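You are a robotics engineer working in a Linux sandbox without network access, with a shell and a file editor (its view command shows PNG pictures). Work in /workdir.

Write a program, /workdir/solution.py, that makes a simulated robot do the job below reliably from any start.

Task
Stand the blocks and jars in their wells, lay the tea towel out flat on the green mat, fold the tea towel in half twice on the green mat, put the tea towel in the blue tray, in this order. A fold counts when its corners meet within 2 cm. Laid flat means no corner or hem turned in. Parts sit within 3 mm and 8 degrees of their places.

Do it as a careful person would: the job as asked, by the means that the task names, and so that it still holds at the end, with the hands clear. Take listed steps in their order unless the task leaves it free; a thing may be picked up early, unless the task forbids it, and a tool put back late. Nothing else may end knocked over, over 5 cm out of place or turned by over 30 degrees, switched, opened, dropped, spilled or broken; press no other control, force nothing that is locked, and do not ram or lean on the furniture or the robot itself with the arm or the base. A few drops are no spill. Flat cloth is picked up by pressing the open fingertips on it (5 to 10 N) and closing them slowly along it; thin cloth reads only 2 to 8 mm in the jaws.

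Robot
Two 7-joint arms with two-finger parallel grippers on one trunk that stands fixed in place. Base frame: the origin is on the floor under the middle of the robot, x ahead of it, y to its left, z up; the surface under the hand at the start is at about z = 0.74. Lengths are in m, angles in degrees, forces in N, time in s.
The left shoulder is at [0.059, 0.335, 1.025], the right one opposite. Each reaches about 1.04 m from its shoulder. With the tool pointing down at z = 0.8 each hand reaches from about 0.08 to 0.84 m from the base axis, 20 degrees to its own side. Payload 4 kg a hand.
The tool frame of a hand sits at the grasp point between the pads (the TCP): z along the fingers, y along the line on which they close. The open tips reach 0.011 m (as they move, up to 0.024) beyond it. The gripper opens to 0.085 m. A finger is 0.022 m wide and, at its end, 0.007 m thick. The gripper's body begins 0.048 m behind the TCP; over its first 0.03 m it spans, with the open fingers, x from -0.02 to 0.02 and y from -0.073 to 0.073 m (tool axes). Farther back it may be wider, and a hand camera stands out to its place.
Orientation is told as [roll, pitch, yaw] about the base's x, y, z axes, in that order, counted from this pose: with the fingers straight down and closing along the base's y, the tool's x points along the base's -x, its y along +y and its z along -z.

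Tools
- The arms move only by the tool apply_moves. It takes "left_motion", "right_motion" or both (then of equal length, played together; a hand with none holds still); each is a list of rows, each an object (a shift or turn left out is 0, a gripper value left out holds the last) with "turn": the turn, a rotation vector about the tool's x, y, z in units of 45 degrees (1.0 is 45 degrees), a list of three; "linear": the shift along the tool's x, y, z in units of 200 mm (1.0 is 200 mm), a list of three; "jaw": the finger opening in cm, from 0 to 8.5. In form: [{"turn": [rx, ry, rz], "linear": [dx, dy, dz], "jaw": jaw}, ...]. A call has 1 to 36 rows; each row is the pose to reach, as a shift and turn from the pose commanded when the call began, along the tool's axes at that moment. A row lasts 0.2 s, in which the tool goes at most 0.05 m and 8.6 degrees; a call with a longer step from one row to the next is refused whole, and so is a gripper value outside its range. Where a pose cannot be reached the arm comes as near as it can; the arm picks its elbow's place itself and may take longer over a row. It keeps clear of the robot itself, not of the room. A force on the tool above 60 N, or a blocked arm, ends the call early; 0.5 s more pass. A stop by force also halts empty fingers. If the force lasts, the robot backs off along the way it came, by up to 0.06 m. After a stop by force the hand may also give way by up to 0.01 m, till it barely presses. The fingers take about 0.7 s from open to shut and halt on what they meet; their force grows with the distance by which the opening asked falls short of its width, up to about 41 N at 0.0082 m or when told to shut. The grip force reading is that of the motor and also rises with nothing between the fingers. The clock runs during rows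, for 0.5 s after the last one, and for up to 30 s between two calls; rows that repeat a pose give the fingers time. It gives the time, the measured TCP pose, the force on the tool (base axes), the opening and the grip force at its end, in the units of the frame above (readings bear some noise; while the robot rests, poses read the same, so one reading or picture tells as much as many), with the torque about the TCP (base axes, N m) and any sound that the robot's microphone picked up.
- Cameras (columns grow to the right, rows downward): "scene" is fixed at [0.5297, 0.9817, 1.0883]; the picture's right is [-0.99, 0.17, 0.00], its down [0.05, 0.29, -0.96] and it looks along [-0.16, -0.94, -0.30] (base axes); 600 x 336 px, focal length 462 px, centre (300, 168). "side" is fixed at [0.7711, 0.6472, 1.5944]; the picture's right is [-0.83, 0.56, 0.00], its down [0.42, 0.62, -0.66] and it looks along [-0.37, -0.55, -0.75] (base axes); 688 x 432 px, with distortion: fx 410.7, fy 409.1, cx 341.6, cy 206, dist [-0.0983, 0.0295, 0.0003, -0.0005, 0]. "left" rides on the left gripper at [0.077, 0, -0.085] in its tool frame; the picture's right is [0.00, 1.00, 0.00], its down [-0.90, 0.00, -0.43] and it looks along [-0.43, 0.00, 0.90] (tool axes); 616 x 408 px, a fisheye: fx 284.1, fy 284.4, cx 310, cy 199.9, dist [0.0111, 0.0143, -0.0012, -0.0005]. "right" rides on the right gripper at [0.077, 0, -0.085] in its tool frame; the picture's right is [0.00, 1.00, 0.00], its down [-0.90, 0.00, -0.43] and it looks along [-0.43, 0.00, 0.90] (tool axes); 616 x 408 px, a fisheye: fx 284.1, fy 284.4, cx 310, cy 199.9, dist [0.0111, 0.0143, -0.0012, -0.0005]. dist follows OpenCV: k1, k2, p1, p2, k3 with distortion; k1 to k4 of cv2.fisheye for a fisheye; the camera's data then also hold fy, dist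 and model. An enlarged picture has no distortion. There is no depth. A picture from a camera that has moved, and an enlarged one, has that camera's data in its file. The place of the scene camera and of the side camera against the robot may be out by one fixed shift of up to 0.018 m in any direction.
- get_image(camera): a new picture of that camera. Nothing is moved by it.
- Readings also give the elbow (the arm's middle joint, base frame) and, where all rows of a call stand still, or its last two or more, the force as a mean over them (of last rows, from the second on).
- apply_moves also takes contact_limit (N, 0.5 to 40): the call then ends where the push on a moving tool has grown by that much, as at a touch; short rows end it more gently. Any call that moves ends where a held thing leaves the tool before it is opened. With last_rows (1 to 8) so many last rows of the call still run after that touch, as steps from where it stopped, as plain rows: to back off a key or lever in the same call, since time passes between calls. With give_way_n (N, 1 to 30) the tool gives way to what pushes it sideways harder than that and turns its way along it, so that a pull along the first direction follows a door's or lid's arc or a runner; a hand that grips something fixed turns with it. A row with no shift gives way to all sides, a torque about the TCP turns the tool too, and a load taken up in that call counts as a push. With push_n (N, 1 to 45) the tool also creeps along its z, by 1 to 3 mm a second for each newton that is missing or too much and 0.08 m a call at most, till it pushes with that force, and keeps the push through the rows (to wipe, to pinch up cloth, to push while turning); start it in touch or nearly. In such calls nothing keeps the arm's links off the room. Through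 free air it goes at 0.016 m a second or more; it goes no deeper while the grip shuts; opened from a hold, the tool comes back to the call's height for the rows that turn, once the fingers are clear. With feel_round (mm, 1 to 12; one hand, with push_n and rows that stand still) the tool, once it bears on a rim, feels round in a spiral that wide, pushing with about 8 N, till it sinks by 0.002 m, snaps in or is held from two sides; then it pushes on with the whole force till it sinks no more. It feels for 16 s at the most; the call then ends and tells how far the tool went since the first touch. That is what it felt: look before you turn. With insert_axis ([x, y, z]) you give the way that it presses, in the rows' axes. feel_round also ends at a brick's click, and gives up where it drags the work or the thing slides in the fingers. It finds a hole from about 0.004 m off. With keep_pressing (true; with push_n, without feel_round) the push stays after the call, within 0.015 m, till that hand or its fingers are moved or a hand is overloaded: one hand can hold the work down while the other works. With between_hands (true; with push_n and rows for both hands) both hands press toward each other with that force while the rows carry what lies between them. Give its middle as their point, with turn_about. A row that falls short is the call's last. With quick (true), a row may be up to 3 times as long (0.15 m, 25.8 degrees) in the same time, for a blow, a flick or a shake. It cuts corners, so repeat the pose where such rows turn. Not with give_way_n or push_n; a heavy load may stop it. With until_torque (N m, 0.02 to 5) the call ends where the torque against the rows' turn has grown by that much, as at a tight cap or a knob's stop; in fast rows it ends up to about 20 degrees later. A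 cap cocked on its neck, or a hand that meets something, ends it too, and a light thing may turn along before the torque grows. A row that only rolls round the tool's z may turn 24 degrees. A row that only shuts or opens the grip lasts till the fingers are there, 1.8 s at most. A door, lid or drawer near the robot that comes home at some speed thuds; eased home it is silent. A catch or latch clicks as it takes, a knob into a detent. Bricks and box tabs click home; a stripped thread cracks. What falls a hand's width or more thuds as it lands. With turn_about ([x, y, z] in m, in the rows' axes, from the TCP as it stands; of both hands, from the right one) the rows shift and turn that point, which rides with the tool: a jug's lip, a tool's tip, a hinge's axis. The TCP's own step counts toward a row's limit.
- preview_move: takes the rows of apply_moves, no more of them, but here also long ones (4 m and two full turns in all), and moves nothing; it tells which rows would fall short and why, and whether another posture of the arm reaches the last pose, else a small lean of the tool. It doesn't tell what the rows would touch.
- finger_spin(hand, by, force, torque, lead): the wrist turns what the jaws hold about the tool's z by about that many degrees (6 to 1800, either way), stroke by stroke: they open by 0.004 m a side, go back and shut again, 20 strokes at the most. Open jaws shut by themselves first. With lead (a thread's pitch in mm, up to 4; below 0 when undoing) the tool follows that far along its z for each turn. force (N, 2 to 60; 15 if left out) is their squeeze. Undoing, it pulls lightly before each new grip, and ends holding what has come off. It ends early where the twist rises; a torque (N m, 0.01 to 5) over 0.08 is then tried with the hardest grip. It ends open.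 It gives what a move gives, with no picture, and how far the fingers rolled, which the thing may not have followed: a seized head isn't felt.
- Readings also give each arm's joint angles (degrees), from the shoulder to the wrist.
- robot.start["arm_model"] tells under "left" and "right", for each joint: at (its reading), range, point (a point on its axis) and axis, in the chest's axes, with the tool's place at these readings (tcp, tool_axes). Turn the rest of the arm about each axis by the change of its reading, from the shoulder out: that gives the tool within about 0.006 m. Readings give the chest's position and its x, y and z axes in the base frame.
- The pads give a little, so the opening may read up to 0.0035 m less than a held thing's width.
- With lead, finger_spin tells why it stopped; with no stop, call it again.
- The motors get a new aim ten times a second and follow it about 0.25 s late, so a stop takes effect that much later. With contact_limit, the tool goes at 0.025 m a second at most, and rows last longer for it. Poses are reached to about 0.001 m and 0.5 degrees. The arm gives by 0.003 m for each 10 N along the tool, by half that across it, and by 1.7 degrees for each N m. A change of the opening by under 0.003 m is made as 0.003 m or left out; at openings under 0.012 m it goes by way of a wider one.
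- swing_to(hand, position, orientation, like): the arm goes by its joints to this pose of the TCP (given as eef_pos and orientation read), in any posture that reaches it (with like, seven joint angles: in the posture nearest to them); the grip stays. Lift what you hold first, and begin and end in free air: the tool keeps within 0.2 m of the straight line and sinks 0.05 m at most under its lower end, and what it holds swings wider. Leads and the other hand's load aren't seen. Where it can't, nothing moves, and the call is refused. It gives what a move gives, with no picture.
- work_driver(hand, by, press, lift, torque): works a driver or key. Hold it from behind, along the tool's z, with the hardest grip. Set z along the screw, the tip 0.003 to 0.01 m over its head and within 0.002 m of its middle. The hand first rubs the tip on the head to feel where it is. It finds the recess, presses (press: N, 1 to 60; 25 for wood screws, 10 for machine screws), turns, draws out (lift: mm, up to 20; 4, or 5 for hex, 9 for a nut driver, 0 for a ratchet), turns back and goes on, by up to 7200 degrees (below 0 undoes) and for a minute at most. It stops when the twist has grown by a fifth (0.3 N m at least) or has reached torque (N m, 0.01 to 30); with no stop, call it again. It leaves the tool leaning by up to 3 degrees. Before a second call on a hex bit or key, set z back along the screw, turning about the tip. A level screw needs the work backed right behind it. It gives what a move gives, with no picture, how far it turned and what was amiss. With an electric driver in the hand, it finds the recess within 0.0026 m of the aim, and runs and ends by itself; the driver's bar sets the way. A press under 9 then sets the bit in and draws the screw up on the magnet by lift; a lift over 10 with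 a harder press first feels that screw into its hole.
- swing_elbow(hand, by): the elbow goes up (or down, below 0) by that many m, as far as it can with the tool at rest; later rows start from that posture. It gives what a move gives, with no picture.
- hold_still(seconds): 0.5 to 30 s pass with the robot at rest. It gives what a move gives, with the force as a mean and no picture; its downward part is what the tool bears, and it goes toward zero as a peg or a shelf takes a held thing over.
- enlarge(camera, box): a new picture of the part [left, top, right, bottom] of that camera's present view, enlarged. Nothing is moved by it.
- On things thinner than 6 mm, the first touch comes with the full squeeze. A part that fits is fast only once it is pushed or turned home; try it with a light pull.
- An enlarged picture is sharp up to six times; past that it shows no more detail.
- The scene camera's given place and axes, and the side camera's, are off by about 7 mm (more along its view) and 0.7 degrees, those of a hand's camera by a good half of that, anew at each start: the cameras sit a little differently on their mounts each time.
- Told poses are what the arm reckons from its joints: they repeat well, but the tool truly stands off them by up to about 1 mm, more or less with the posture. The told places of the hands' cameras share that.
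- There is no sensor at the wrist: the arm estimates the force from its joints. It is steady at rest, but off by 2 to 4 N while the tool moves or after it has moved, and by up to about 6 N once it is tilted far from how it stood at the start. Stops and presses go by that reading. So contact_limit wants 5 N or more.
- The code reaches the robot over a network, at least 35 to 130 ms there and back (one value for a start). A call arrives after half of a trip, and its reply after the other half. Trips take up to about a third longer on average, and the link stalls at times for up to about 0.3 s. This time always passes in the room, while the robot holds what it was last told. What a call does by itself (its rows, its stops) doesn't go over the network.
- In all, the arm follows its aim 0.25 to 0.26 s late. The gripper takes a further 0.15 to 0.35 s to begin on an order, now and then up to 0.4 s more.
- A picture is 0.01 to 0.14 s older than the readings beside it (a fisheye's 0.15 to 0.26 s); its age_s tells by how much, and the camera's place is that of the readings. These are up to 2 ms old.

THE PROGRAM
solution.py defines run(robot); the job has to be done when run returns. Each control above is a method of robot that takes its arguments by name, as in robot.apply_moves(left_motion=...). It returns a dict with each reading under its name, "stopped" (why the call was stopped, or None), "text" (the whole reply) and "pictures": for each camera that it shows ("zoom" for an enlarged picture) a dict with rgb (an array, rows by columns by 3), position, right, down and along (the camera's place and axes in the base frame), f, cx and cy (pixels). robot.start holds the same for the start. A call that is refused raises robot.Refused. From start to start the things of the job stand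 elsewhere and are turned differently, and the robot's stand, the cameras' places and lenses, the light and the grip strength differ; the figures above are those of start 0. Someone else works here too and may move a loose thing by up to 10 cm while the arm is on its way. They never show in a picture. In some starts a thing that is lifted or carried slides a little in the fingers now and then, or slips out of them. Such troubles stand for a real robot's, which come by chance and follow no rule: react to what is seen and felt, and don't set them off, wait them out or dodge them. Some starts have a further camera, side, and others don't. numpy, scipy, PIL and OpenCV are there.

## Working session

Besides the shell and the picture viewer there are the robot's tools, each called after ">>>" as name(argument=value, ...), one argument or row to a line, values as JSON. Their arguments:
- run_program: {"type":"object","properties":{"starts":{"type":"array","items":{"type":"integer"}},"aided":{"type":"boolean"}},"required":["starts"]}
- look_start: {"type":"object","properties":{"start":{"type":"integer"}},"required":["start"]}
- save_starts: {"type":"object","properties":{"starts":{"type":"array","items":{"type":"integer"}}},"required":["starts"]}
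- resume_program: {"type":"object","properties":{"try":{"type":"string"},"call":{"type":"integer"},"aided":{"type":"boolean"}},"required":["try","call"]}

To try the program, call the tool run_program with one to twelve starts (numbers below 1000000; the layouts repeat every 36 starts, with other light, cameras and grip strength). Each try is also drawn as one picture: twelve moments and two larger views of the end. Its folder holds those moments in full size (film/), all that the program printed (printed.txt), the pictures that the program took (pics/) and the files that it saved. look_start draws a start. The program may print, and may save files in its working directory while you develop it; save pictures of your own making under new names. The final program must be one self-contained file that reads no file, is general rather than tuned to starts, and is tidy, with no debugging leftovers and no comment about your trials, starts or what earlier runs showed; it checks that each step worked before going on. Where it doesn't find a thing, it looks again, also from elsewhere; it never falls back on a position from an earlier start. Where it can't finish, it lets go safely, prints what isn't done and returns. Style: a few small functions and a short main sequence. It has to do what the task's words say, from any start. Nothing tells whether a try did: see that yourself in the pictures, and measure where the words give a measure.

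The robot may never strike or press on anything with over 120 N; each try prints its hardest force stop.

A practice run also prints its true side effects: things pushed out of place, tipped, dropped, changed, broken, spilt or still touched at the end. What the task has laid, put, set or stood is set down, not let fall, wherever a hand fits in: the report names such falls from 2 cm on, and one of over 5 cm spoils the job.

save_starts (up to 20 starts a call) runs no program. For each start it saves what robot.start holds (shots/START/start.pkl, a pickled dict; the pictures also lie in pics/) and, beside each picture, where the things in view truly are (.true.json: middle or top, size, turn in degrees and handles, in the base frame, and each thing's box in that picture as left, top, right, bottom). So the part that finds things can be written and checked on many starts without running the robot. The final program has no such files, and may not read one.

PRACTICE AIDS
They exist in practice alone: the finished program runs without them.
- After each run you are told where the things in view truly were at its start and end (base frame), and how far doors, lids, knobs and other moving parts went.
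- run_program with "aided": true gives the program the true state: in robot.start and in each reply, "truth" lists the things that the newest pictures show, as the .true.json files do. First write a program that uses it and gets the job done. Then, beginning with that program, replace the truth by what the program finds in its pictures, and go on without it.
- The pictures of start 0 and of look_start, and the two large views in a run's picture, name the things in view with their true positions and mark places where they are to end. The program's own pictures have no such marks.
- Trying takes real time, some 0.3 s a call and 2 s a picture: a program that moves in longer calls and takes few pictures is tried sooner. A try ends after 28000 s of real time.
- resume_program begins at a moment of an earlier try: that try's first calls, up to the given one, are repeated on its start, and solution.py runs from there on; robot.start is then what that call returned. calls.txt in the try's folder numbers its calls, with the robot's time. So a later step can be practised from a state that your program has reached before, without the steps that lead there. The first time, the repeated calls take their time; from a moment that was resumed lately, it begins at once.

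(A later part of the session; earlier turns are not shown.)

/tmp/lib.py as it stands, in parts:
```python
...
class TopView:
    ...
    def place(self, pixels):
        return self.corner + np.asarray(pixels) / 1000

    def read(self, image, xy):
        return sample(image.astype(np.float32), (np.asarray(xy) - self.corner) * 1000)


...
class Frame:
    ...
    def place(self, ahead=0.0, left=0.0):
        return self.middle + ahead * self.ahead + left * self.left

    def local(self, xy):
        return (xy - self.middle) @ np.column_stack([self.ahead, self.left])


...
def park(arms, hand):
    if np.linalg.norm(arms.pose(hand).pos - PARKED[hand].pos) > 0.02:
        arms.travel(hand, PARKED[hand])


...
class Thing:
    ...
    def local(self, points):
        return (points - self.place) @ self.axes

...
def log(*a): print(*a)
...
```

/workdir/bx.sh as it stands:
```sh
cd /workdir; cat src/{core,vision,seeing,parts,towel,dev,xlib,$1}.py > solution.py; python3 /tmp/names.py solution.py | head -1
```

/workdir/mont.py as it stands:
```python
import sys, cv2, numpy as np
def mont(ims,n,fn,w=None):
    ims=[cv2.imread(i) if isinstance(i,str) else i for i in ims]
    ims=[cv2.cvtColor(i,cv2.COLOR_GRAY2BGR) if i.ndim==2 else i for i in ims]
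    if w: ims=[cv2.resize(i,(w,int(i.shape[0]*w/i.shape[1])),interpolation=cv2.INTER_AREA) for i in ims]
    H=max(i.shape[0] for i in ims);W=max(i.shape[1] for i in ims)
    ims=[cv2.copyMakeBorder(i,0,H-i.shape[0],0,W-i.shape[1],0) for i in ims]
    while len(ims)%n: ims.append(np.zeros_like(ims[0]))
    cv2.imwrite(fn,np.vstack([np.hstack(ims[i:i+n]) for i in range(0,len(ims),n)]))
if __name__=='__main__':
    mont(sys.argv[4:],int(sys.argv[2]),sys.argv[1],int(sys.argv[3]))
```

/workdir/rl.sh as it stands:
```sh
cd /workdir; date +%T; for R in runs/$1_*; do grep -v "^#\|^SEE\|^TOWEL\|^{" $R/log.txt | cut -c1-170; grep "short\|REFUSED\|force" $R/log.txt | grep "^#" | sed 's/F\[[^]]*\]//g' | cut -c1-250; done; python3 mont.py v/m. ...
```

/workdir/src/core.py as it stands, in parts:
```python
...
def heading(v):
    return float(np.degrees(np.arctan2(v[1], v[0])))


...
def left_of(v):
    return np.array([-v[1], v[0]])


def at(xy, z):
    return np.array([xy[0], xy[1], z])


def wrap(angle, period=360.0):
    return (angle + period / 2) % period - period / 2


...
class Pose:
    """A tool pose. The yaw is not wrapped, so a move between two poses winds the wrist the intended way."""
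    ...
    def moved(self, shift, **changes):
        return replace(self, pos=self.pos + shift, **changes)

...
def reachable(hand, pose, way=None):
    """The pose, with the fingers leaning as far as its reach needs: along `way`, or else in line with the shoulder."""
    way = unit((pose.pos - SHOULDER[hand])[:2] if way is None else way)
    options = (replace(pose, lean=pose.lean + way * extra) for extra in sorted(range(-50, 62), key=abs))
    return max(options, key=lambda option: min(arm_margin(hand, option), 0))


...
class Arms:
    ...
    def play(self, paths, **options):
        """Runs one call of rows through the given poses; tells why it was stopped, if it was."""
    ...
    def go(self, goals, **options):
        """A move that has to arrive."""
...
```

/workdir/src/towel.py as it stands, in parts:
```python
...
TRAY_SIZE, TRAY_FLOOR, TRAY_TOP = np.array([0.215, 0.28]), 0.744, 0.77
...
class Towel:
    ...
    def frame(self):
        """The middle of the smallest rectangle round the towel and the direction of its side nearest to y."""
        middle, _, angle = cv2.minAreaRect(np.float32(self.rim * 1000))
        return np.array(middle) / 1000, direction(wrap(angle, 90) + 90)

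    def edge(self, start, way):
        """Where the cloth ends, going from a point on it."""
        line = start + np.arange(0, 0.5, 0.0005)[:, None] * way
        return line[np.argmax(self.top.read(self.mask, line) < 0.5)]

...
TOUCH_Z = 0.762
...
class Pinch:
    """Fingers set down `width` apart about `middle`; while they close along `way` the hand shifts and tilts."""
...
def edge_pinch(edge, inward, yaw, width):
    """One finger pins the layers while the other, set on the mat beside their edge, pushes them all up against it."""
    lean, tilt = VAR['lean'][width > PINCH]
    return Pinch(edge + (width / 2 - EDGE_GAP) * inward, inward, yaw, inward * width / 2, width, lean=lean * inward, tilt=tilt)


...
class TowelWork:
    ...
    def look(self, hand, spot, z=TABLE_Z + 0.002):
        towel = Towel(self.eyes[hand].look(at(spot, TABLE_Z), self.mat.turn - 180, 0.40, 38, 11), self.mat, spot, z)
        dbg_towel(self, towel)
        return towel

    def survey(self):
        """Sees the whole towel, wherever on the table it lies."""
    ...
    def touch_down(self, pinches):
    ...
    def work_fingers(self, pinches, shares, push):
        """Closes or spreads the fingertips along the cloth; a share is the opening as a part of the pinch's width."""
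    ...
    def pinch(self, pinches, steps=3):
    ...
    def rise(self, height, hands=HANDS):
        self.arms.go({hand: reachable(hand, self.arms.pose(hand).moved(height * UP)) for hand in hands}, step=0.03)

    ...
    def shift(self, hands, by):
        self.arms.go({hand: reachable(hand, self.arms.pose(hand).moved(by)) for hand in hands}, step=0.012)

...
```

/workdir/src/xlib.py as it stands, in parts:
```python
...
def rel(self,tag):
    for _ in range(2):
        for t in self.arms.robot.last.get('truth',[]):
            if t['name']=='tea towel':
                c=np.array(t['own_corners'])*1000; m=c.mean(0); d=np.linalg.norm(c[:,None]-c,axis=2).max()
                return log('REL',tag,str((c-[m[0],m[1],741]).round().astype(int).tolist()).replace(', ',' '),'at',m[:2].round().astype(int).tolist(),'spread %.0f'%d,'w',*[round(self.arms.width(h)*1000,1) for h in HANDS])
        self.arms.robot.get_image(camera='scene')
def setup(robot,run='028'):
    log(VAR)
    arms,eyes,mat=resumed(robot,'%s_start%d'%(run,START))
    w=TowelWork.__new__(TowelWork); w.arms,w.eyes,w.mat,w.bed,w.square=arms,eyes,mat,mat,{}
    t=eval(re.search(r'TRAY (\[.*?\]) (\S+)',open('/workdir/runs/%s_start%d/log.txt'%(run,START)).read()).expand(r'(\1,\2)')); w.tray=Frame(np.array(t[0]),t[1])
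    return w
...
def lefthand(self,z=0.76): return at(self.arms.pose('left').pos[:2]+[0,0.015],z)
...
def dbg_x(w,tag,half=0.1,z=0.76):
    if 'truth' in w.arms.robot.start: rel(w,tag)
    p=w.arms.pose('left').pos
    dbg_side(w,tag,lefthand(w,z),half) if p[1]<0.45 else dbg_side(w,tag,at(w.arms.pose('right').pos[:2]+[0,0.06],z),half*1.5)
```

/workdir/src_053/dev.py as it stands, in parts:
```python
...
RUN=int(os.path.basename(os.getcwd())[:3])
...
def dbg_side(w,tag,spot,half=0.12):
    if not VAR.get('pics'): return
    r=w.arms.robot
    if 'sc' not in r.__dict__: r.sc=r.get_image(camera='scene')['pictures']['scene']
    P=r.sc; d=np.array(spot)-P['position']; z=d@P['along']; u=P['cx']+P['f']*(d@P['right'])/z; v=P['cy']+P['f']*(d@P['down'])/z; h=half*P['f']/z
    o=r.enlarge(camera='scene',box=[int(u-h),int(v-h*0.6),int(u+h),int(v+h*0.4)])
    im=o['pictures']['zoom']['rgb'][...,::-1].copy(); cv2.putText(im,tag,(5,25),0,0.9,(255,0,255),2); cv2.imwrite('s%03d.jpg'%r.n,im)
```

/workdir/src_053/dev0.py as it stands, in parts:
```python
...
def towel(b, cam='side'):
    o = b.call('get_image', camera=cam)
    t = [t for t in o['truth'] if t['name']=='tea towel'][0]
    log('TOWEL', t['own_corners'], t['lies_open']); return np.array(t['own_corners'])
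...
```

```bash
cd /workdir; cat src/core.py src/dev.py src/xlib.py src/e9.py src/e11.py src/e15.py src/main.py; diff src/towel.py src/towel_open.bak
```

```text
"""Seat the printing blocks and ink jars, then flatten the tea towel, fold it twice and put it in the tray."""
from dataclasses import dataclass, field, replace
from itertools import product, takewhile

import cv2
import numpy as np
from scipy import ndimage
from scipy.optimize import least_squares
from scipy.spatial.transform import Rotation

HANDS = ("left", "right")
SIDE = {"left": 1, "right": -1}
OTHER = {"left": "right", "right": "left"}
SHOULDER = {"left": np.array([0.06, 0.33, 1.025]), "right": np.array([0.06, -0.33, 1.025])}
UPPER_ARM, FOREARM, HAND_LENGTH = 0.4208, 0.3143, 0.3095
FINGERS_DOWN = np.diag([-1.0, 1.0, -1.0])
UP = np.array([0.0, 0.0, 1.0])
TABLE_Z = 0.74
FREE_Z = 0.90
WIDE = 0.085


class Trouble(Exception):
    """A step did not work out."""


# ---------------------------------------------------------------- geometry

def unit(v):
    return np.asarray(v, float) / max(np.linalg.norm(v), 1e-12)


def heading(v):
    return float(np.degrees(np.arctan2(v[1], v[0])))


def direction(degrees):
    return np.array([np.cos(np.radians(degrees)), np.sin(np.radians(degrees))])


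def left_of(v):
    return np.array([-v[1], v[0]])


def at(xy, z):
    return np.array([xy[0], xy[1], z])


def wrap(angle, period=360.0):
    return (angle + period / 2) % period - period / 2


def turn(rotation_vector):
    return Rotation.from_rotvec(rotation_vector).as_matrix()


def about_z(degrees):
    return turn(UP * np.radians(degrees))


def leaning(lean):
    """The turn that swings the downward direction toward `lean` (x, y), by its length in degrees."""
    return turn(np.radians([lean[1], -lean[0], 0.0]))


def lean_of(downward):
    return unit(downward[:2]) * np.degrees(np.arccos(np.clip(-unit(downward)[2], -1, 1)))


# ---------------------------------------------------------------- the arms

@dataclass
class Pose:
    """A tool pose. The yaw is not wrapped, so a move between two poses winds the wrist the intended way."""
    pos: np.ndarray
    yaw: float
    lean: np.ndarray = field(default_factory=lambda: np.zeros(2))
    jaw: float = None

    @property
    def axes(self):
        return leaning(self.lean) @ about_z(self.yaw) @ FINGERS_DOWN

    def moved(self, shift, **changes):
        return replace(self, pos=self.pos + shift, **changes)

    def toward(self, other, share):
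        return Pose(self.pos + (other.pos - self.pos) * share, self.yaw + (other.yaw - self.yaw) * share,
                    self.lean + (other.lean - self.lean) * share, other.jaw)


def pose_from(pos, axes, near_yaw):
    lean = lean_of(axes[:, 2])
    yaw = heading((leaning(lean).T @ axes @ FINGERS_DOWN)[:, 0])
    return Pose(np.array(pos, float), near_yaw + wrap(yaw - near_yaw), lean)


def easy_yaw(hand, pos, yaw, period=180.0, near=None):
    """Of the yaws equal to `yaw` modulo `period`, one well inside the wrist's range (the nearest to `near`)."""
    middle = heading(np.asarray(pos)[:2] - SHOULDER[hand][:2]) - 180
    options = middle + wrap(yaw - middle, period) + period * np.arange(-6, 7)
    options = options[np.abs(options - middle) <= max(150, period / 2)]
    return float(options[np.argmin(np.abs(options - (middle if near is None else near)))])


def posture(hand, pose):
    """The wrist's distance from the shoulder and rough joint angles for a pose, with the elbow up."""
    to_wrist = pose.pos - HAND_LENGTH * pose.axes[:, 2] - SHOULDER[hand]
    span, azimuth = np.linalg.norm(to_wrist), heading(to_wrist)
    shoulder_angle, wrist_angle = (np.degrees(np.arccos(np.clip((a * a + span * span - b * b) / (2 * a * span), -1, 1)))
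                                   for a, b in ((UPPER_ARM, FOREARM), (FOREARM, UPPER_ARM)))
    upper_arm = np.degrees(np.arccos(to_wrist[2] / span)) - shoulder_angle
    elbow = shoulder_angle + wrist_angle
    forearm = at(direction(azimuth) * np.sin(np.radians(upper_arm + elbow)), np.cos(np.radians(upper_arm + elbow)))
    wrist = np.degrees(np.arccos(np.clip(forearm @ pose.axes[:, 2], -1, 1)))
    return span, [-SIDE[hand] * azimuth, upper_arm, 0.0, elbow, 0.0, wrist, SIDE[hand] * (azimuth - 180 - pose.yaw)]


def arm_margin(hand, pose):
    """How far, roughly in degrees, the joints stay from their awkward ends; below 0 the pose is out of easy reach."""
    span, joints = posture(hand, pose)
    return min((0.712 - span) * 400, (span - 0.262) * 400, joints[1] - 6, 112 - joints[5])


def reachable(hand, pose, way=None):
    """The pose, with the fingers leaning as far as its reach needs: along `way`, or else in line with the shoulder."""
    way = unit((pose.pos - SHOULDER[hand])[:2] if way is None else way)
    options = (replace(pose, lean=pose.lean + way * extra) for extra in sorted(range(-50, 62), key=abs))
    return max(options, key=lambda option: min(arm_margin(hand, option), 0))


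def tip_reach(opening):
    """How far the fingertips reach beyond the tool's point."""
    return 0.025 - 0.014 * (opening / WIDE) ** 2.6


def hand_boxes(pose, opening):
    """The corners of boxes round the two pads, the two fingers, the gripper's body and its camera."""
    tip, half = tip_reach(opening), opening / 2
    spans = [((-0.0115, 0.0115), (side * half, side * (half + 0.008)), (tip - 0.04, tip)) for side in (1, -1)]
    spans += [((-0.013, 0.013), (side * half, side * (half + 0.022)), (tip - 0.07, tip - 0.022)) for side in (1, -1)]
    spans += [((-0.035, 0.035), (-0.06, 0.06), (-0.16, -0.05)), ((0.05, 0.105), (-0.03, 0.03), (-0.13, -0.07))]
    return np.array([list(product(*span)) for span in spans]) @ pose.axes.T + pose.pos


class Arms:
    """The robot with its latest readings, driven by poses in the base frame."""

    def __init__(self, robot):
        self.robot = robot
        self.reading = robot.start
        self.yaw = {hand: 0.0 for hand in HANDS}

    def pose(self, hand):
        axes = Rotation.from_euler("xyz", self.reading[hand + "_orientation"], degrees=True).as_matrix()
        return pose_from(self.reading[hand + "_eef_pos"], axes @ FINGERS_DOWN, self.yaw[hand])

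    def width(self, hand):
        return self.reading[hand + "_width"]

    def force(self, hand):
        return np.array(self.reading[hand + "_ft_force"])

    def rest(self, seconds=0.5):
        self.reading = self.robot.hold_still(seconds=seconds)

    def play(self, paths, **options):
        """Runs one call of rows through the given poses; tells why it was stopped, if it was."""
        motions = {}
        for hand, path in paths.items():
            start = self.pose(hand)
            motions[hand + "_motion"] = [self.row(start, pose) for pose in path]
        try:
            self.reading = self.robot.apply_moves(**motions, **options)
        except self.robot.Refused as refusal:
            raise Trouble(f"a move was refused ({refusal})")
        for hand, path in paths.items():
            self.yaw[hand] = min(path, key=lambda pose: np.linalg.norm(pose.axes - self.pose(hand).axes)).yaw
        return self.reading["stopped"]

    @staticmethod
    def row(start, pose):
        row = {"linear": (start.axes.T @ (pose.pos - start.pos) / 0.2).tolist(),
               "turn": (Rotation.from_matrix(start.axes.T @ pose.axes).as_rotvec() / (np.pi / 4)).tolist()}
        if pose.jaw is not None:
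            row["jaw"] = float(np.clip(pose.jaw, 0, WIDE) * 100)
        return row

    def move(self, goals, step=0.045, **options):
        """Takes each hand through its poses in step with the other; tells why it was stopped, if it was."""
        legs = {hand: [self.pose(hand)] + (goal if isinstance(goal, list) else [goal]) for hand, goal in goals.items()}
        paths = {hand: [] for hand in legs}
        for i in range(1, max(map(len, legs.values()))):
            ends = {hand: (leg[min(i, len(leg)) - 1], leg[min(i, len(leg) - 1)]) for hand, leg in legs.items()}
            count = max(self.rows_between(a, b, step) for a, b in ends.values())
            for hand, (a, b) in ends.items():
                paths[hand] += [a.toward(b, (k + 1) / count) for k in range(count)]
        total = len(next(iter(paths.values())))
        size = int(np.ceil(total / np.ceil(total / 36)))
        for first in range(0, total, size):
            part = {hand: path[first:first + size] for hand, path in paths.items()}
            stopped = self.play(part, **options)
            if stopped:
                return stopped
            if any(self.rows_between(self.pose(hand), path[-1], 0.012, 4.0) > 1 for hand, path in part.items()):
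                return "fell short"
        return None

    @staticmethod
    def rows_between(a, b, step, degrees=8.2):
        angle = np.hypot(b.yaw - a.yaw, np.linalg.norm(b.lean - a.lean))
        stretch = 1 + 0.3 * np.sin(np.radians(max(np.linalg.norm(a.lean), np.linalg.norm(b.lean)) / 2))
        return max(1, int(np.ceil(np.linalg.norm(b.pos - a.pos) / step)), int(np.ceil(angle * stretch / degrees)))

    def go(self, goals, **options):
        """A move that has to arrive."""
        stopped = self.move(goals, **options)
        if stopped == "fell short" or (stopped and "left the tool" in stopped and all(self.width(hand) > 0.03 for hand in goals)):
            last = {hand: goal[-1] if isinstance(goal, list) else goal for hand, goal in goals.items()}
            stopped = self.move(last, **options)
        if stopped:
            raise Trouble(f"the arm did not arrive ({stopped})")

    def swing(self, hand, pose):
        """Takes a hand through free air to a pose, joint by joint, and leaves its elbow up."""
        angles = Rotation.from_matrix(pose.axes @ FINGERS_DOWN).as_euler("xyz", degrees=True)
        try:
            self.reading = self.robot.swing_to(hand=hand, position=pose.pos.tolist(), orientation=angles.tolist(),
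                                               like=[float(angle) for angle in posture(hand, pose)[1]])
        except self.robot.Refused:
            return self.go({hand: pose})
        self.yaw[hand] = pose.yaw
        if self.reading["stopped"]:
            raise Trouble(f"the arm did not arrive ({self.reading['stopped']})")

    def travel(self, hand, pose):
        """Takes a hand up, across in free air and down to a pose."""
        here = self.pose(hand)
        if here.pos[2] < FREE_Z - 0.01:
            self.go({hand: reachable(hand, replace(here, pos=at(here.pos, FREE_Z)))})
        self.swing(hand, reachable(hand, replace(pose, pos=at(pose.pos, max(pose.pos[2], FREE_Z)))))
        if pose.pos[2] < FREE_Z or (pose.jaw is not None and abs(pose.jaw - self.width(hand)) > 0.003):
            self.go({hand: pose})

    def set_jaws(self, widths):
        self.play({hand: [replace(self.pose(hand), jaw=width)] * 2 for hand, width in widths.items()})

# ======== dev only
import time, pickle, os, sys
def log(*a):
    with open('log.txt','a') as f: print(*[np.round(x,4).tolist() if isinstance(x,np.ndarray) else (round(x,4) if isinstance(x,float) else x) for x in a], file=f)
class Spy:
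    def __init__(s, robot): s._r=robot; s.start=robot.start; s.Refused=robot.Refused; s.n=0
    def __getattr__(s, name):
        def f(**kw):
            t=time.time(); s.n+=1
            try: out=getattr(s._r,name)(**kw)
            except s.Refused as e:
                log('#',s.n,name,'REFUSED',e); raise
            extra=[l[:150] for l in out['text'].split('\n') if 'short' in l or 'sound' in l or 'felt' in l]
            hs=[h for h in HANDS if h+'_motion' in kw or kw.get('hand')==h]
            st=' | '.join('%s %s %s F%s w%.4f g%.0f e%s'%(h[0],out[h+'_eef_pos'],out[h+'_orientation'],out[h+'_ft_force'],out[h+'_width'],out[h+'_grip_force'],np.round(out[h+'_elbow'],2).tolist()) for h in hs).replace(', ',' ')
            log('#',s.n,name if name!='apply_moves' else 'mv','%.0fs'%(time.time()-t),out.get('time_s') or '',st,(out.get('stopped') or '')[:70],extra or '')
            s.last=out
            return out
        return f
def start_arms(robot):
    a=Arms(Spy(robot))
    if 'left_eef_pos' not in robot.start or robot.start['time_s']>0:
        a.rest()
        for h,s in (('left',-1),('right',1)):
            az=heading(a.pose(h).pos[:2]-SHOULDER[h][:2]); a.yaw[h]=az-180+s*(-1)*0+ (a.reading[h+'_joint angles'][6]*s)
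    return a
def truth_towel(a, cam='side'):
    o=a.robot.get_image(camera=cam)
    t=[t for t in o['truth'] if t['name']=='tea towel'][0]
    log('TOWEL',t['own_corners'],t['lies_open'],t['top_z']); return np.array(t['own_corners'])
def dbg_truth(w, tag=''):
    if 'truth' not in w.arms.robot.start: return
    o=w.arms.robot.get_image(camera='side' if 'side' in w.arms.robot.start['pictures'] else 'scene')
    for t in o.get('truth',[]):
        if t['name']=='tea towel': log('TOWEL',tag,str((np.array(t['own_corners'])*1000).round().astype(int).tolist()).replace(', ',' '),t['lies_open'],t['top_z'])
def draw_towel(t):
    im=np.clip(t.top.rgb,0,255).astype(np.uint8)[...,::-1].copy(); px=lambda p: tuple(((p-t.top.corner)*1000).round().astype(int).tolist())
    cv2.polylines(im,[((t.rim-t.top.corner)*1000).round().astype(np.int32)],True,(255,0,255),1)
    for k in t.tips:
        cv2.circle(im,px(k.place),6,(0,0,255) if k.is_corner else (255,0,0),2); cv2.line(im,px(k.place),px(k.place+0.03*k.hem),(0,255,255),1)
    for a,b in filter(None,[t.long_hem(t.tips)]): cv2.line(im,px(a.place),px(b.place),(255,255,0),1)
    return im.transpose(1,0,2)[::-1,::-1][20:-10,50:-80].copy()
def dbg_towel(w,t):
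    n=w.arms.robot.n; cv2.imwrite('t%03d.jpg'%n,draw_towel(t))
    log('SEE',n,'area %.2f'%(t.area/TOWEL_LONG/TOWEL_SHORT),'tips',[round(float(k.likeness),2) for k in t.tips],'motifs',len(t.motifs),'hems',[(round(h.fault*1000),round(h.length*1000)) for h in t.spread_hems()],'cut' if t.is_cut_off else '')
    for x in w.arms.robot.last.get('truth',[]):
        if x['name']=='tea towel':
            c=np.array(x['own_corners'])*1000; d=lambda i,j:int(np.linalg.norm(c[i]-c[j]))
            log('TOWEL',str(c.round().astype(int).tolist()).replace(', ',' '),x['lies_open'],x['top_z'],'| 01',d(0,1),'23',d(2,3),'12',d(1,2),'30',d(3,0))
def draw_things(view,things):
    im=np.clip(view.rgb,0,255).astype(np.uint8)[...,::-1].copy(); im[view.clear<0.5]//=2
    for t in things:
        _,_,px,n=t.model.sighted(view,t.axes[None],t.place[None])
        for p,q in zip(px,n):
            d=left_of(q)*2; cv2.line(im,tuple(np.int32((p-d)*16).tolist()),tuple(np.int32((p+d)*16).tolist()),(255,0,0),1,cv2.LINE_AA,4)
    return im
def dbg_parts(w,tag,parts,views,prior=None):
    n=w.arms.robot.n; cv2.imwrite('p%03d_%s.jpg'%(n,tag),np.hstack([cv2.resize(draw_things(v,parts),(616,616)) for v in views]))
    T=[t for t in w.arms.robot.last.get('truth',[]) if 'ink' in t['name'] or t['name'].endswith('block')]
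    pickle.dump(dict(views=[({k:v for k,v in x.picture.items() if k!='rgb'},) for x in views],mount=w.eye.mount,gain=w.eye.gain,tool=w.arms.pose(HAND).__dict__,width=w.arms.width(HAND),parts=[(p.kind.name,p.axes,p.place) for p in parts],holder=(w.holder.axes,w.holder.place),truth=T),open('p%03d_%s.pkl'%(n,tag),'wb'))
< truncated lines 308-344 >
...mera='scene',box=[int(u-h),int(v-h*0.6),int(u+h),int(v+h*0.4)])
    im=o['pictures']['zoom']['rgb'][...,::-1].copy(); cv2.putText(im,tag,(5,25),0,0.9,(255,0,255),2); cv2.imwrite('s%03d.jpg'%r.n,im)
import re
START=int(os.getcwd().split('start')[-1])
def rel(self,tag):
    for _ in range(2):
        for t in self.arms.robot.last.get('truth',[]):
            if t['name']=='tea towel':
                c=np.array(t['own_corners'])*1000; m=c.mean(0); d=np.linalg.norm(c[:,None]-c,axis=2).max()
                return log('REL',tag,str((c-[m[0],m[1],741]).round().astype(int).tolist()).replace(', ',' '),'at',m[:2].round().astype(int).tolist(),'spread %.0f'%d,'w',*[round(self.arms.width(h)*1000,1) for h in HANDS])
        self.arms.robot.get_image(camera='scene')
def setup(robot,run='028'):
    log(VAR)
    arms,eyes,mat=resumed(robot,'%s_start%d'%(run,START))
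    w=TowelWork.__new__(TowelWork); w.arms,w.eyes,w.mat,w.bed,w.square=arms,eyes,mat,mat,{}
    t=eval(re.search(r'TRAY (\[.*?\]) (\S+)',open('/workdir/runs/%s_start%d/log.txt'%(run,START)).read()).expand(r'(\1,\2)')); w.tray=Frame(np.array(t[0]),t[1])
    return w
def pinch2(self,pinches,steps,push):
    self.touch_down(pinches)
    self.work_fingers(pinches,(1,1,1,*np.linspace(1,0,steps+1),0),push)
    if max(self.arms.width(hand) for hand in pinches) > 0.01: self.arms.rest()
    self.check_hold(pinches)
def across(self,towel,spot,w,insets):
    line=towel.frame()[1]
    return {hand: Pinch(towel.edge(spot,SIDE[hand]*line)-inset*SIDE[hand]*line,left_of(line),yaw,width=w) for hand,yaw,inset in zip(HANDS,(-90,-270),insets)}
def lefthand(self,z=0.76): return at(self.arms.pose('left').pos[:2]+[0,0.015],z)
def mid(self): return (self.arms.pose('left').pos+self.arms.pose('right').pos)/2
def look2(self):
    spot=mid(self)[:2]+[0.06,0]; park(self.arms,'right'); return Towel(self.eyes['left'].look(at(spot,TABLE_Z),self.mat.turn-180,0.40,38,11),self.mat,spot,TABLE_Z+0.004)
def H(self,towel,w=0.055,steps=16,push=7,insets=(0.016,0.016),lean=0):
    middle,line=towel.frame()
    row=towel.motifs[np.argsort(np.abs((towel.motifs-middle)@left_of(line)))[:3]].mean(0)
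    log('row-middle',(row-middle)*1000)
    pinch2(self,across(self,towel,row+VAR.get('b',0)*self.mat.ahead,w,insets),steps,push); rel(self,'pinched'); dbg_side(self,'H pinched',lefthand(self),0.06)
    self.rise(0.17); self.arms.rest(); rel(self,'hang'); dbg_side(self,'H hang',lefthand(self,0.84),0.2)
    lay(self,at(middle+[-0.04,0],0),0.15,lean)
def lay(self,end,hang,lean=0):
    way=-self.mat.ahead; end=end[:2]; L=np.array([lean,0.])
    self.carry([at(end-way*0.16,TABLE_Z+hang+0.035)],self.mat.left)
    self.carry([at(end-way*0.14,TABLE_Z+hang+0.01),at(end-way*0.08,TABLE_Z+0.03+hang*0.55),at(end-way*0.03,TOUCH_Z+0.03),at(end,TOUCH_Z+0.009)],self.mat.left,step=0.015,lean=L)
    rel(self,'down'); dbg_side(self,'down',lefthand(self)+[0.06,0,0],0.1)
    spot=lefthand(self)+[0.06,0,0]
    self.release(); rel(self,'off'); dbg_side(self,'off',spot,0.1)
def Tmid(self,towel,w=0.055,gap=0.012,steps=16,push=8,insets=(0.018,0.018)):
    middle,line=towel.frame(); out=left_of(line)
    e=towel.edge(middle,out)
    pinch2(self,across(self,towel,e-(gap+w/2)*out,w,insets),steps,push); rel(self,'T pinched'); dbg_side(self,'T pinched',lefthand(self),0.06)
    self.rise(0.14); self.arms.rest(); rel(self,'T hang'); dbg_side(self,'T hang',lefthand(self,0.84),0.17)
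    lay(self,at(e-(gap+w/2)*out,0),0.158-gap-w)
def edge2(self,towel,side,over,w,inset=0.016,tilt=0,lean=3.5):
    middle,line=towel.frame(); outward=-side*left_of(line); P={}
    for hand,yaw in (("left",-90),("right",-270)):
        end=towel.edge(towel.edge(middle,outward)-0.03*outward,SIDE[hand]*line)
        e=towel.edge(end-inset*SIDE[hand]*line,outward)
        P[hand]=Pinch(e-(over+w/2)*outward,-outward,yaw,-outward*w/2,width=w,lean=-lean*outward*(over<0),tilt=tilt)
    return P,outward
def iron(self,hems,outward,back=0.045,push=4,sweep=0.06):
    P={h:Pinch(e-back*outward,outward,y,width=0.002) for (h,e),y in zip(hems.items(),(-90,-270))}
    poses={h:reachable(h,Pose(at(p.middle,TOUCH_Z+0.011),self.arms.pose(h).yaw,jaw=0.0),self.mat.left) for h,p in P.items()}
    self.arms.go({h:p.moved(0.04*UP) for h,p in poses.items()}); self.arms.set_jaws({h:0.0 for h in HANDS}); self.arms.go(poses,step=0.01)
    self.arms.play({h:[self.arms.pose(h).moved(at(outward*sweep/2*s,0),jaw=sweep*s) for s in (0,0,0,0,*np.linspace(0,1,9))] for h in HANDS},push_n=push)
    self.rise(0.05)
def C(self,towel,side,over,w,short=0.008,low=0.012,tilt=0,push=7):
    spot=at(towel.middle+0.11*self.mat.left,0.75)
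    P,outward=edge2(self,towel,side,over,w,tilt=tilt); pinch2(self,P,13,push)
    dbg_side(self,'pinched',lefthand(self),0.06); rel(self,'pinched')
    starts={hand:self.arms.pose(hand) for hand in HANDS}
    hems={hand:towel.edge(pose.pos[:2],-outward) for hand,pose in starts.items()}
    spans={hand:hems[hand]+(over+w+short)*outward-pose.pos[:2] for hand,pose in starts.items()}
    top=0.158-over-w-0.012
    def arc(*shares):
        self.arms.go({hand:[reachable(hand,replace(pose,pos=at(pose.pos[:2]+s*spans[hand],TOUCH_Z+0.003+top*np.sin(np.pi*s)**0.9+low*s),lean=np.zeros(2))) for s in shares] for hand,pose in starts.items()},step=0.015)
    arc(0.05,0.1,0.16,0.22,0.3,0.4,0.5,0.6,0.7,0.8,0.9,0.95,1)
    view=spot-at(outward*0.09,0)
    dbg_side(self,'down',view,0.1); rel(self,'down')
    self.arms.play({hand:[self.arms.pose(hand).moved(at(-outward*shift,0),jaw=jaw) for shift,jaw in ((0,0.01),(0,0.025),(0.002,0.045),(0.005,0.065),(0.008,0.08),(0.008,0.08))] for hand in HANDS})
    dbg_side(self,'open',view,0.1); rel(self,'open')
    self.rise(0.05); rel(self,'off'); dbg_side(self,'off',view,0.1)
    iron(self,hems,-outward); rel(self,'ironed'); dbg_side(self,'ironed',view,0.1)
def T2(self,towel,side,over,w,push=8,inset=0.02,tilt=0,lean=7):
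    P,outward=edge2(self,towel,side,over,w,inset,tilt,lean); pinch2(self,P,16,push)
    rel(self,'T pinched'); dbg_side(self,'T pinched',lefthand(self),0.06)
    end=mid(self); hang=0.158-over-w
    self.rise(0.14); self.arms.rest(); rel(self,'T hang'); dbg_side(self,'T hang',lefthand(self,0.84),0.17)
    end=end[:2]-outward*0.03
    self.carry([at(end-outward*0.13,TABLE_Z+hang+0.035)],self.mat.left)
    self.carry([at(end-outward*0.11,TABLE_Z+hang+0.01),at(end-outward*0.07,TABLE_Z+0.03+hang*0.55),at(end-outward*0.03,TOUCH_Z+0.03),at(end,TOUCH_Z+0.009)],self.mat.left,step=0.015)
    spot=lefthand(self)-at(outward*0.03,0); rel(self,'down'); dbg_side(self,'down',spot,0.1)
    self.arms.play({hand:[self.arms.pose(hand).moved(at(outward*shift,0),jaw=jaw) for shift,jaw in ((0,0.01),(0.004,0.025),(0.01,0.045),(0.016,0.065),(0.022,0.08),(0.022,0.08))] for hand in HANDS})
    self.rise(0.05); rel(self,'off'); dbg_side(self,'off',spot,0.1)

def dbg_x(w,tag,half=0.1,z=0.76):
    if 'truth' in w.arms.robot.start: rel(w,tag)
    p=w.arms.pose('left').pos
    dbg_side(w,tag,lefthand(w,z),half) if p[1]<0.45 else dbg_side(w,tag,at(w.arms.pose('right').pos[:2]+[0,0.06],z),half*1.5)
VAR=dict(steps=14,tries=1,ex=0.03,bias=0.002,short=0.003,iron=4,lean=((2.3,2),(3,2)))
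def run(robot):
    arms=start_arms(robot); log(VAR)
    try:
        eyes,mat=set_up_eyes(arms)
        global SEARCH_SPOTS; SEARCH_SPOTS=SEARCH_SPOTS[:3]
        try: PartsWork(arms,eyes['left'],mat).fill_wells()
        except Trouble as e: log('PARTS FAILED',e)
        except Exception as e:
            import traceback; log(traceback.format_exc()[-700:]); arms.set_jaws({'left':0.05})
        log('== PARTS'); TowelWork(arms,eyes,mat).finish(); log('== DONE')
    except Exception as e:
        import traceback; log(traceback.format_exc()[-500:])
VAR=dict(steps=14,tries=1,ex=0.03,bias=0.002,short=0.003,iron=4,lean=((2.3,2),(3,2)),pics=1)
def run(robot):
    arms=start_arms(robot); log(VAR)
    try:
        eyes,mat=set_up_eyes(arms)
        log('== PARTS'); TowelWork(arms,eyes,mat).finish(); log('== DONE')
    except Exception as e:
        import traceback; log(traceback.format_exc()[-500:])
VAR=dict(steps=12,tries=1,ex=0.03,bias=0.002,pics=1,short=0.003,iron=7,lean=((2.3,2),(3,2)))
def run(robot):
    try:
        w=setup(robot); towel=w.survey(); rel(w,'start')
        if RUN in(62,): towel=w.fold_again(towel); w.tray=w.find_tray()
        w.into_tray(towel)
    except Exception as e:
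        import traceback; log(traceback.format_exc()[-700:])


# ---------------------------------------------------------------- the job

def run(robot):
    arms, to_do = Arms(robot), {"the blocks and jars": "not begun", "the tea towel": "not begun"}
    try:
        eyes, mat = set_up_eyes(arms)
        for job, do in zip(list(to_do), (lambda: PartsWork(arms, eyes[HAND], mat).fill_wells(), lambda: TowelWork(arms, eyes, mat).finish())):
            try:
                do()
                del to_do[job]
            except Trouble as trouble:
                to_do[job] = trouble
        for hand in HANDS:
            park(arms, hand)
    except Trouble as trouble:
        print(f"Stopped: {trouble}.")
    print("\n".join(f"Not done: {job} ({reason})." for job, reason in to_do.items()) or "The job is done.")
229,241d228
< def pinches_on_far_edge(towel):
<     middle, line = towel.frame()
<     outward = -left_of(line)
<     ends = {hand: towel.edge(towel.edge(middle, outward) - 0.03 * outward, SIDE[hand] * line) for hand in HANDS}
<     return {hand: edge_pinch(towel.edge(ends[hand] - EDGE_INSET * SIDE[hand] * line, outward), -outward, yaw, PINCH)
<             for hand, yaw in zip(HANDS, (-90, -270))}
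< 
< 
< def pinch_on_right_edge(towel):
<     middle, line = towel.frame()
<     return {"right": edge_pinch(towel.edge(middle, -line), line, -180, DEEP_PINCH)}
< 
< 
557,558c544,545
<     def shift(self, hands, by):
<         self.arms.go({hand: reachable(hand, self.arms.pose(hand).moved(by)) for hand in hands}, step=0.012)
---
>     def shift_hands(self, shift, step=0.012):
>         self.arms.go({hand: reachable(hand, self.arms.pose(hand).moved(shift)) for hand in HANDS}, step=step)
563,564c550,551
<         spots = [at(below + out * outward + aside * left_of(outward), TABLE_Z)
<                  for out, aside in product(np.linspace(0.038, 0.056, 7), np.linspace(-0.012, 0.012, 9))]
---
>         spots = [at(below + out * outward + SIDE[hand] * aside * self.mat.left, TABLE_Z)
>                  for out, aside in product(np.linspace(0.038, 0.056, 7), np.linspace(-0.026, 0.004, 11))]
581c568
<     def lay_edge(self, hands, outward, width, level=TABLE_Z):
---
>     def lay_edge(self, outward, width, level=TABLE_Z):
583c570
<         poses = {hand: self.arms.pose(hand) for hand in hands}
---
>         poses = {hand: self.arms.pose(hand) for hand in HANDS}
585c572
<         self.arms.play({hand: [pose.moved(at(outward * (width - 0.036) * 0.7 * share ** 2, 0), jaw=0.08 * share)
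---
>         self.arms.play({hand: [pose.moved(at(outward * (width - 0.04) * share ** 2, 0), jaw=0.08 * share)
587c574
<         self.rise(0.045, hands)
---
>         self.rise(0.045)
589c576
<         self.smooth({hand: (pose.pos[:2], pose.yaw) for hand, pose in poses.items()}, outward, 0.03 + width / 2, level)
---
>         self.smooth({hand: (pose.pos[:2], pose.yaw) for hand, pose in poses.items()}, outward, width + 0.005, level)
591,592c578,579
<     def lift_edge(self, towel, size, pinches_on):
<         """Peels up all layers of an edge, and tries again if one stays behind; gives the towel as it lay."""
---
>     def lift_edge(self, towel, size, side, width):
>         """Peels up all layers at both ends of the far edge (side 1) or the near one (side -1); gives the towel as it lay."""
594,595c581,585
<             pinches = pinches_on(towel)
<             outward, width = -pinches["right"].way, pinches["right"].width
---
>             middle, line = towel.frame()
>             outward, pinches = -side * left_of(line), {}
>             for hand, yaw in (("left", -90), ("right", -270)):
>                 end = towel.edge(towel.edge(middle, outward) - 0.03 * outward, SIDE[hand] * line)
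>                 pinches[hand] = edge_pinch(towel.edge(end - EDGE_INSET * SIDE[hand] * line, outward), -outward, yaw, width)
598,599c588,589
<             self.shift(pinches, at(-0.035 * outward, 0.05))
<             if not any([self.is_left_behind(hand, outward) for hand in pinches]):
---
>             self.shift_hands(at(-0.035 * outward, 0.05))
>             if not any([self.is_left_behind(hand, outward) for hand in HANDS]):
602,603c592,593
<             self.shift(pinches, at(0.04 * outward, -0.042))
<             self.lay_edge(pinches, outward, width)
---
>             self.shift_hands(at(0.04 * outward, -0.042))
>             self.lay_edge(outward, width)
609c599
<         towel = self.lift_edge(towel, ONCE_FOLDED, pinches_on_far_edge)
---
>         towel = self.lift_edge(towel, ONCE_FOLDED, 1, PINCH)
618c608
<         self.lay_edge(HANDS, outward, PINCH)
---
>         self.lay_edge(outward, PINCH)
622c612,626
<         """Draws the folded towel by its closed end over the rim into the tray; the corners trail untouched."""
---
>         """Carries the folded towel by its open edge, which keeps the corners together, and lays it in the tray."""
>         def over(ahead, height):
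>             return at(self.tray.place(ahead), TOUCH_Z + 0.014 + height)
> 
>         self.lift_edge(towel, TWICE_FOLDED, -1, DEEP_PINCH)
>         self.rise(0.11)
>         dbg_x(self, 'hang', 0.17, 0.84)
>         self.carry([over(0.082, 0.15)], self.tray.left)
>         views = [self.eyes[hand].picture(at(self.tray.place(0.05, SIDE[hand] * 0.1), TRAY_TOP), 38) for hand in HANDS]
>         seen = tray_in(views, self.tray.middle)
>         if seen and np.linalg.norm(seen.middle - self.tray.middle) > 0.012:
>             self.tray = seen
>             self.carry([over(0.082, 0.15)], self.tray.left)
>         self.carry([over(0.082, 0.095), over(0.045, 0.065), over(0.01, 0.033), over(-0.008, 0.006)], self.tray.left, step=0.012)
>         self.lay_edge(-self.tray.ahead, DEEP_PINCH, TRAY_FLOOR)
624,634c628
<         towel = self.lift_edge(towel, TWICE_FOLDED, pinch_on_right_edge)
<         here = self.arms.pose("right")
<         yaw = here.yaw + wrap(self.tray.turn - here.yaw, 180)
<         stations = ((self.tray.local(here.pos[:2])[1] - 0.04, 0.085), (0.13, 0.085), (0.03, 0.075), (-0.03, 0.035), (-0.046, 0.02))
<         path = [reachable("right", Pose(at(self.tray.place(0, left), TOUCH_Z + height), yaw)) for left, height in stations]
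<         self.arms.go({"right": path[:2]}, step=0.015); dbg_x(self, 'rim', 0.17)
<         self.arms.go({"right": path[2:]}, step=0.015)
<         self.check_hold(["right"])
<         self.lay_edge(["right"], -self.tray.left, DEEP_PINCH, TRAY_FLOOR)
<         self.tray = self.find_tray()
<         towel = self.look("right", self.tray.middle, TRAY_FLOOR + 0.008)
---
>         towel = self.look("right", self.tray.middle, TABLE_Z + 0.012)
```

```bash
cd /workdir; bash rl.sh 061 4 390; ls runs/061_start115; sed -n 58,99p src/dev.py | cut -c1-260 | head -50
```

```text
03:22:01
REL start [[4 -3 13] [-1 3 14] [-4 3 2] [1 -4 0]] at [343, 172] spread 16 w 85.1 49.6
REL pinched [[2 -8 13] [0 5 14] [-4 5 2] [2 -2 0]] at [336, 176] spread 18 w 85.1 4.8
behind right 63 36 0.0048
REL missed [[2 -7 13] [-1 5 14] [-4 5 2] [2 -2 0]] at [335, 183] spread 17 w 85.1 4.8
REL down [[2 -9 12] [0 5 14] [-4 5 2] [2 -2 0]] at [342, 182] spread 18 w 85.1 4.8
REL off [[2 -8 13] [0 6 14] [-4 5 2] [2 -2 0]] at [342, 182] spread 18 w 85.1 79.9
REL ironed [[3 -9 13] [-1 5 14] [-3 5 2] [2 -2 0]] at [342, 179] spread 19 w 85.1 66.2
shape [11.3255, 6.0153] [9.0, 15.0, 9.0, 4.0] 1.0202
REL pinched [[2 -9 12] [0 5 14] [-3 5 2] [2 -2 0]] at [344, 182] spread 18 w 85.1 8.5
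behind right 63 17 0.0081
REL rim [[2 -9 12] [-2 5 14] [-4 5 2] [2 -1 0]] at [348, -73] spread 18 w 85.1 8.1
REL down [[0 -13 17] [-2 4 18] [-3 5 6] [5 5 4]] at [356, -200] spread 23 w 85.1 8.1
REL off [[0 -13 17] [-2 4 18] [-3 4 6] [4 4 4]] at [356, -200] spread 22 w 85.1 79.9
REL ironed [[-1 -18 17] [-2 6 19] [-3 6 6] [5 6 4]] at [344, -240] spread 28 w 85.1 65.5
TRAY [0.435, -0.3065] 0.0 0.212 0.276
Traceback (most recent call last):
  File "solution.py", line 1979, in run
    w.into_tray(towel)
    ~~~~~~~~~~~^^^^^^^
  File "solution.py", line 1762, in into_tray
    raise Trouble("the towel does not lie folded in the tray")
<run_path>.Trouble: the towel does not lie folded in the tray

b017.jpg
b043.jpg
calls.txt
film
film.png
log.txt
pics
printed.txt
s015.jpg
s018.jpg
s020.jpg
s023.jpg
s031.jpg
s041.jpg
s045.jpg
s047.jpg
s050.jpg
s058.jpg
solution.py
t005.jpg
t007.jpg
t035.jpg
t065.jpg
def dbg_parts(w,tag,parts,views,prior=None):
    n=w.arms.robot.n; cv2.imwrite('p%03d_%s.jpg'%(n,tag),np.hstack([cv2.resize(draw_things(v,parts),(616,616)) for v in views]))
    T=[t for t in w.arms.robot.last.get('truth',[]) if 'ink' in t['name'] or t['name'].endswith('block')]
    pickle.dump(dict(views=[({k:v for k,v in x.picture.items() if k!='rgb'},) for x in views],mount=w.eye.mount,gain=w.eye.gain,tool=w.arms.pose(HAND).__dict__,width=w.arms.width(HAND),parts=[(p.kind.name,p.axes,p.place) for p in parts],holder=(w.holder.axes,w
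    if tag=='wells': return
    if not parts: log(tag,n,'nothing')
    for p in parts:
        c=p.point([-0.0057*(p.kind.period==120)*-1,0,0.021 if p.kind.is_jar else 0.02]); s='%s %d %s tilt %.0f sc %.2f'%(tag,n,p.kind.name[:5],p.tilt,p.score(views))
        if T:
            q=min(T,key=lambda t:np.linalg.norm(t['centre']-c))
            s+=' | %s tilt %d d %s yaw %.1f'%(q['name'][:5],q['tilt'],((c-q['centre'])*1000).round(1).tolist(),wrap(heading(p.axes[:,0])-q['yaw'],30))
        if prior: A=w.arms.pose(HAND).axes; s+=' | slid %s %s'%((A.T@(p.point(UP*HEAD_HEIGHT)-prior.point(UP*HEAD_HEIGHT))*1000).round(1).tolist(),np.degrees(A.T@Rotation.from_matrix(p.axes@prior.axes.T).as_rotvec()).round(1).tolist())
        log(s)
def resumed(robot, r):
    import re, glob, json
    r='/workdir/runs/'+r; L=open(r+'/log.txt').read(); cals=re.findall(r'CAL (\[.*?\]) (\[.*?\])',L); b=eval(cals[0][1]); mat=Frame(np.array(b[3:5]),b[5])
    arms=start_arms(robot); robot.start['pictures']=dict(robot.start.get('pictures') or {})
    eyes={}; Z=sorted(glob.glob(r+'/pics/*zoom.png'))
    for h,(a,b),z in zip(HANDS,cals,(Z[0],Z[8])):
        o=arms.robot.get_image(camera=h); robot.start['pictures'][h]=o['pictures'][h]
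        e=eyes[h]=Eye(arms,h); e.mount=np.r_[np.radians(eval(a)),eval(b)[:3]]
        d={k:np.array(v) if isinstance(v,list) else v for k,v in json.load(open(z[:-4]+'.json')).items()}; d['rgb']=cv2.imread(z)[...,::-1].copy(); v=View(d); e.gain=MAT_COLOUR/np.median(v.rgb[green_patch(v)],0)
    if 'truth' in o: robot.start['truth']=o['truth']
    return arms,eyes,mat
RUN=int(os.path.basename(os.getcwd())[:3])
def dbg_now(self,tag):
    if 'truth' not in self.arms.robot.start: return
    for _ in range(2):
        for t in self.arms.robot.last.get('truth',[]):
            if t['name']=='tea towel': return log('NOW',tag,str((np.array(t['own_corners'])*1000).round().astype(int).tolist()).replace(', ',' '),t['top_z'],'hands',*[(self.arms.pose(h).pos*1000).round().astype(int).tolist() for h in HANDS])
        self.arms.robot.get_image(camera='scene')
def dbg_spots(w,view,px):
    im=np.clip(view.rgb,0,255).astype(np.uint8)[...,::-1].copy(); im[view.clear<0.5]//=2
    for p in px: cv2.circle(im,tuple(np.int32(p).tolist()),1,(255,0,255),-1)
    cv2.imwrite('b%03d.jpg'%w.arms.robot.n,im)
def dbg_side(w,tag,spot,half=0.12):
    if not VAR.get('pics'): return
    r=w.arms.robot
    if 'sc' not in r.__dict__: r.sc=r.get_image(camera='scene')['pictures']['scene']
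    P=r.sc; d=np.array(spot)-P['position']; z=d@P['along']; u=P['cx']+P['f']*(d@P['right'])/z; v=P['cy']+P['f']*(d@P['down'])/z; h=half*P['f']/z
    o=r.enlarge(camera='scene',box=[int(u-h),int(v-h*0.6),int(u+h),int(v+h*0.4)])
    im=o['pictures']['zoom']['rgb'][...,::-1].copy(); cv2.putText(im,tag,(5,25),0,0.9,(255,0,255),2); cv2.imwrite('s%03d.jpg'%r.n,im)
```

View /workdir/v/m.png

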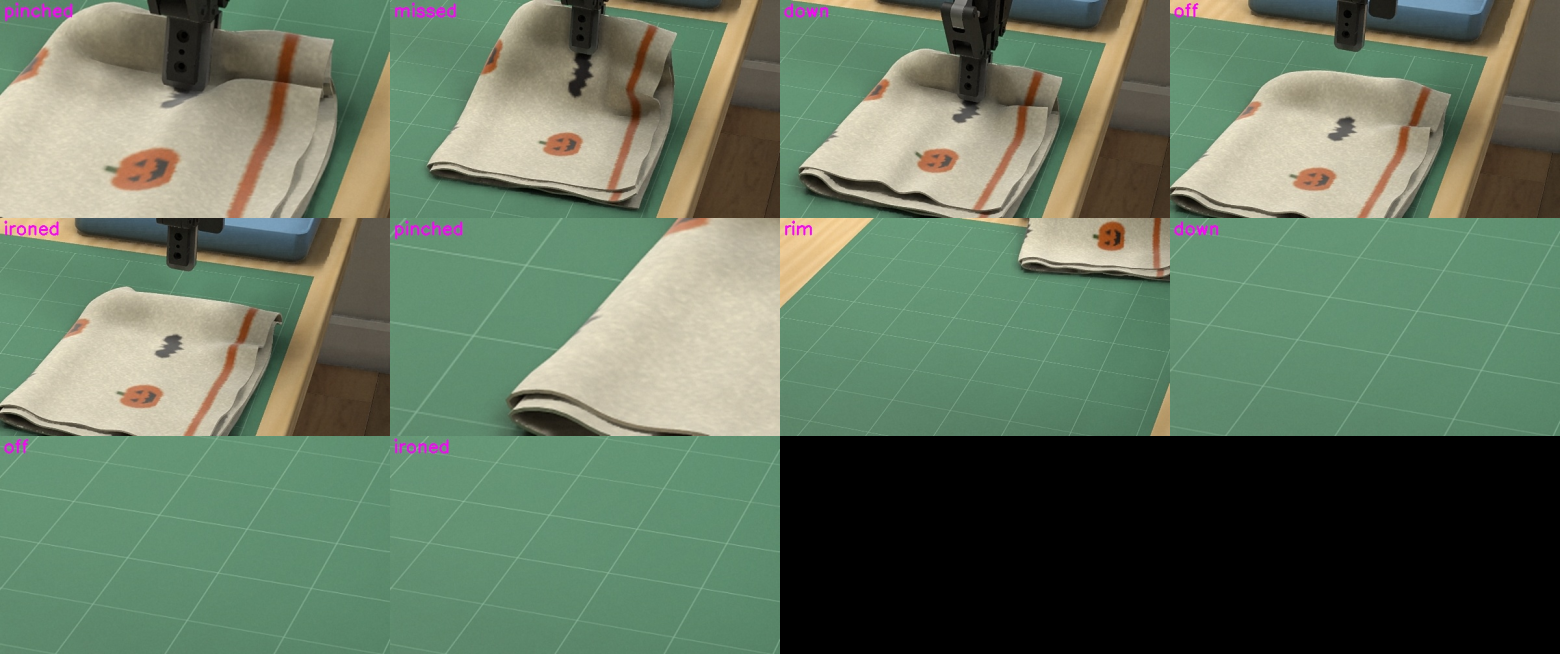

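```bash
cd /workdir; python3 - <<'E'
import re
s=open('src/xlib.py').read()
i=s.index('def dbg_x(')
s=s[:i]+'''def dbg_x(w,tag,half=0.1,z=0.76):
    if 'truth' in w.arms.robot.start: rel(w,tag)
    dbg_side(w,tag,lefthand(w,z),half) if w.arms.pose('left').pos[2]<w.arms.pose('right').pos[2]+0.05 else dbg_side(w,tag,at(w.arms.pose('right').pos[:2]+[0,0.08],z),half*1.5)
'''
open('src/xlib.py','w').write(s)
E
cat > src/e15.py <<'E'
VAR=dict(steps=12,tries=1,ex=0.03,bias=0.002,pics=1,short=0.003,iron=7,lean=((2.3,2),(3,2)))
def drag(self,towel,w,off,stations):
    park(self.arms,"left")
    middle,line=towel.frame()
    P={"right": edge_pinch(towel.edge(middle+off*left_of(line), -line), line, -180, w)}
    self.pinch(P, round(w/0.0038)); dbg_x(self,'pinched')
    self.shift(P, at(0.0*line,0.05))
    here=self.arms.pose("right"); yaw=here.yaw+wrap(heading(self.tray.left)-heading(line))
    end=-0.122+w
    S=((self.tray.local(here.pos[:2])[1]-0.04,0.075),*stations,(end,0.012))
    path=[reachable("right",Pose(at(self.tray.place(-off,left),TOUCH_Z+h),yaw)) for left,h in S]
    self.arms.go({"right":path[:2]},step=0.015); dbg_x(self,'rim')
    self.arms.go({"right":path[2:4]},step=0.012); dbg_x(self,'in')
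    self.arms.go({"right":path[4:]},step=0.012); dbg_x(self,'down')
    pose=self.arms.pose("right"); out=-self.tray.left
    self.arms.play({"right":[pose.moved(at(out*(w-0.05)*0.7*s**2,0),jaw=0.07*s) for s in (0.15,0.3,0.55,0.8,1,1)]})
    self.rise(0.06,["right"]); dbg_x(self,'off')
def pat(self,spot,push):
    P={"right":Pinch(spot,self.tray.ahead,-180,width=0.014,level=TRAY_FLOOR+0.012)}
    self.touch_down(P); self.work_fingers(P,(1,)*12,push); rel(self,'pressed'); self.rise(0.06,P); dbg_x(self,'pat')
def corner(self):
    self.arms.robot.get_image(camera='scene')
    return np.array([t for t in self.arms.robot.last['truth'] if t['name']=='tea towel'][0]['own_corners'])[:2,:2].mean(0)
def run(robot):
    try:
        w=setup(robot); towel=w.survey(); rel(w,'start')
        low=((0.135,0.075),(0.10,0.055),(0.07,0.025))
        drag(w,towel,*{62:(0.076,0,low),63:(0.056,0,low),64:(0.056,0.02,low)}[RUN])
        pat(w,corner(w)+[0.016,-0.016],{62:10,63:20,64:35}[RUN])
        w.look("right",w.tray.middle,TRAY_FLOOR+0.008)
    except Exception as e:
        import traceback; log(traceback.format_exc()[-700:])
E
bash bx.sh e15
```

```text
undefined {}
```

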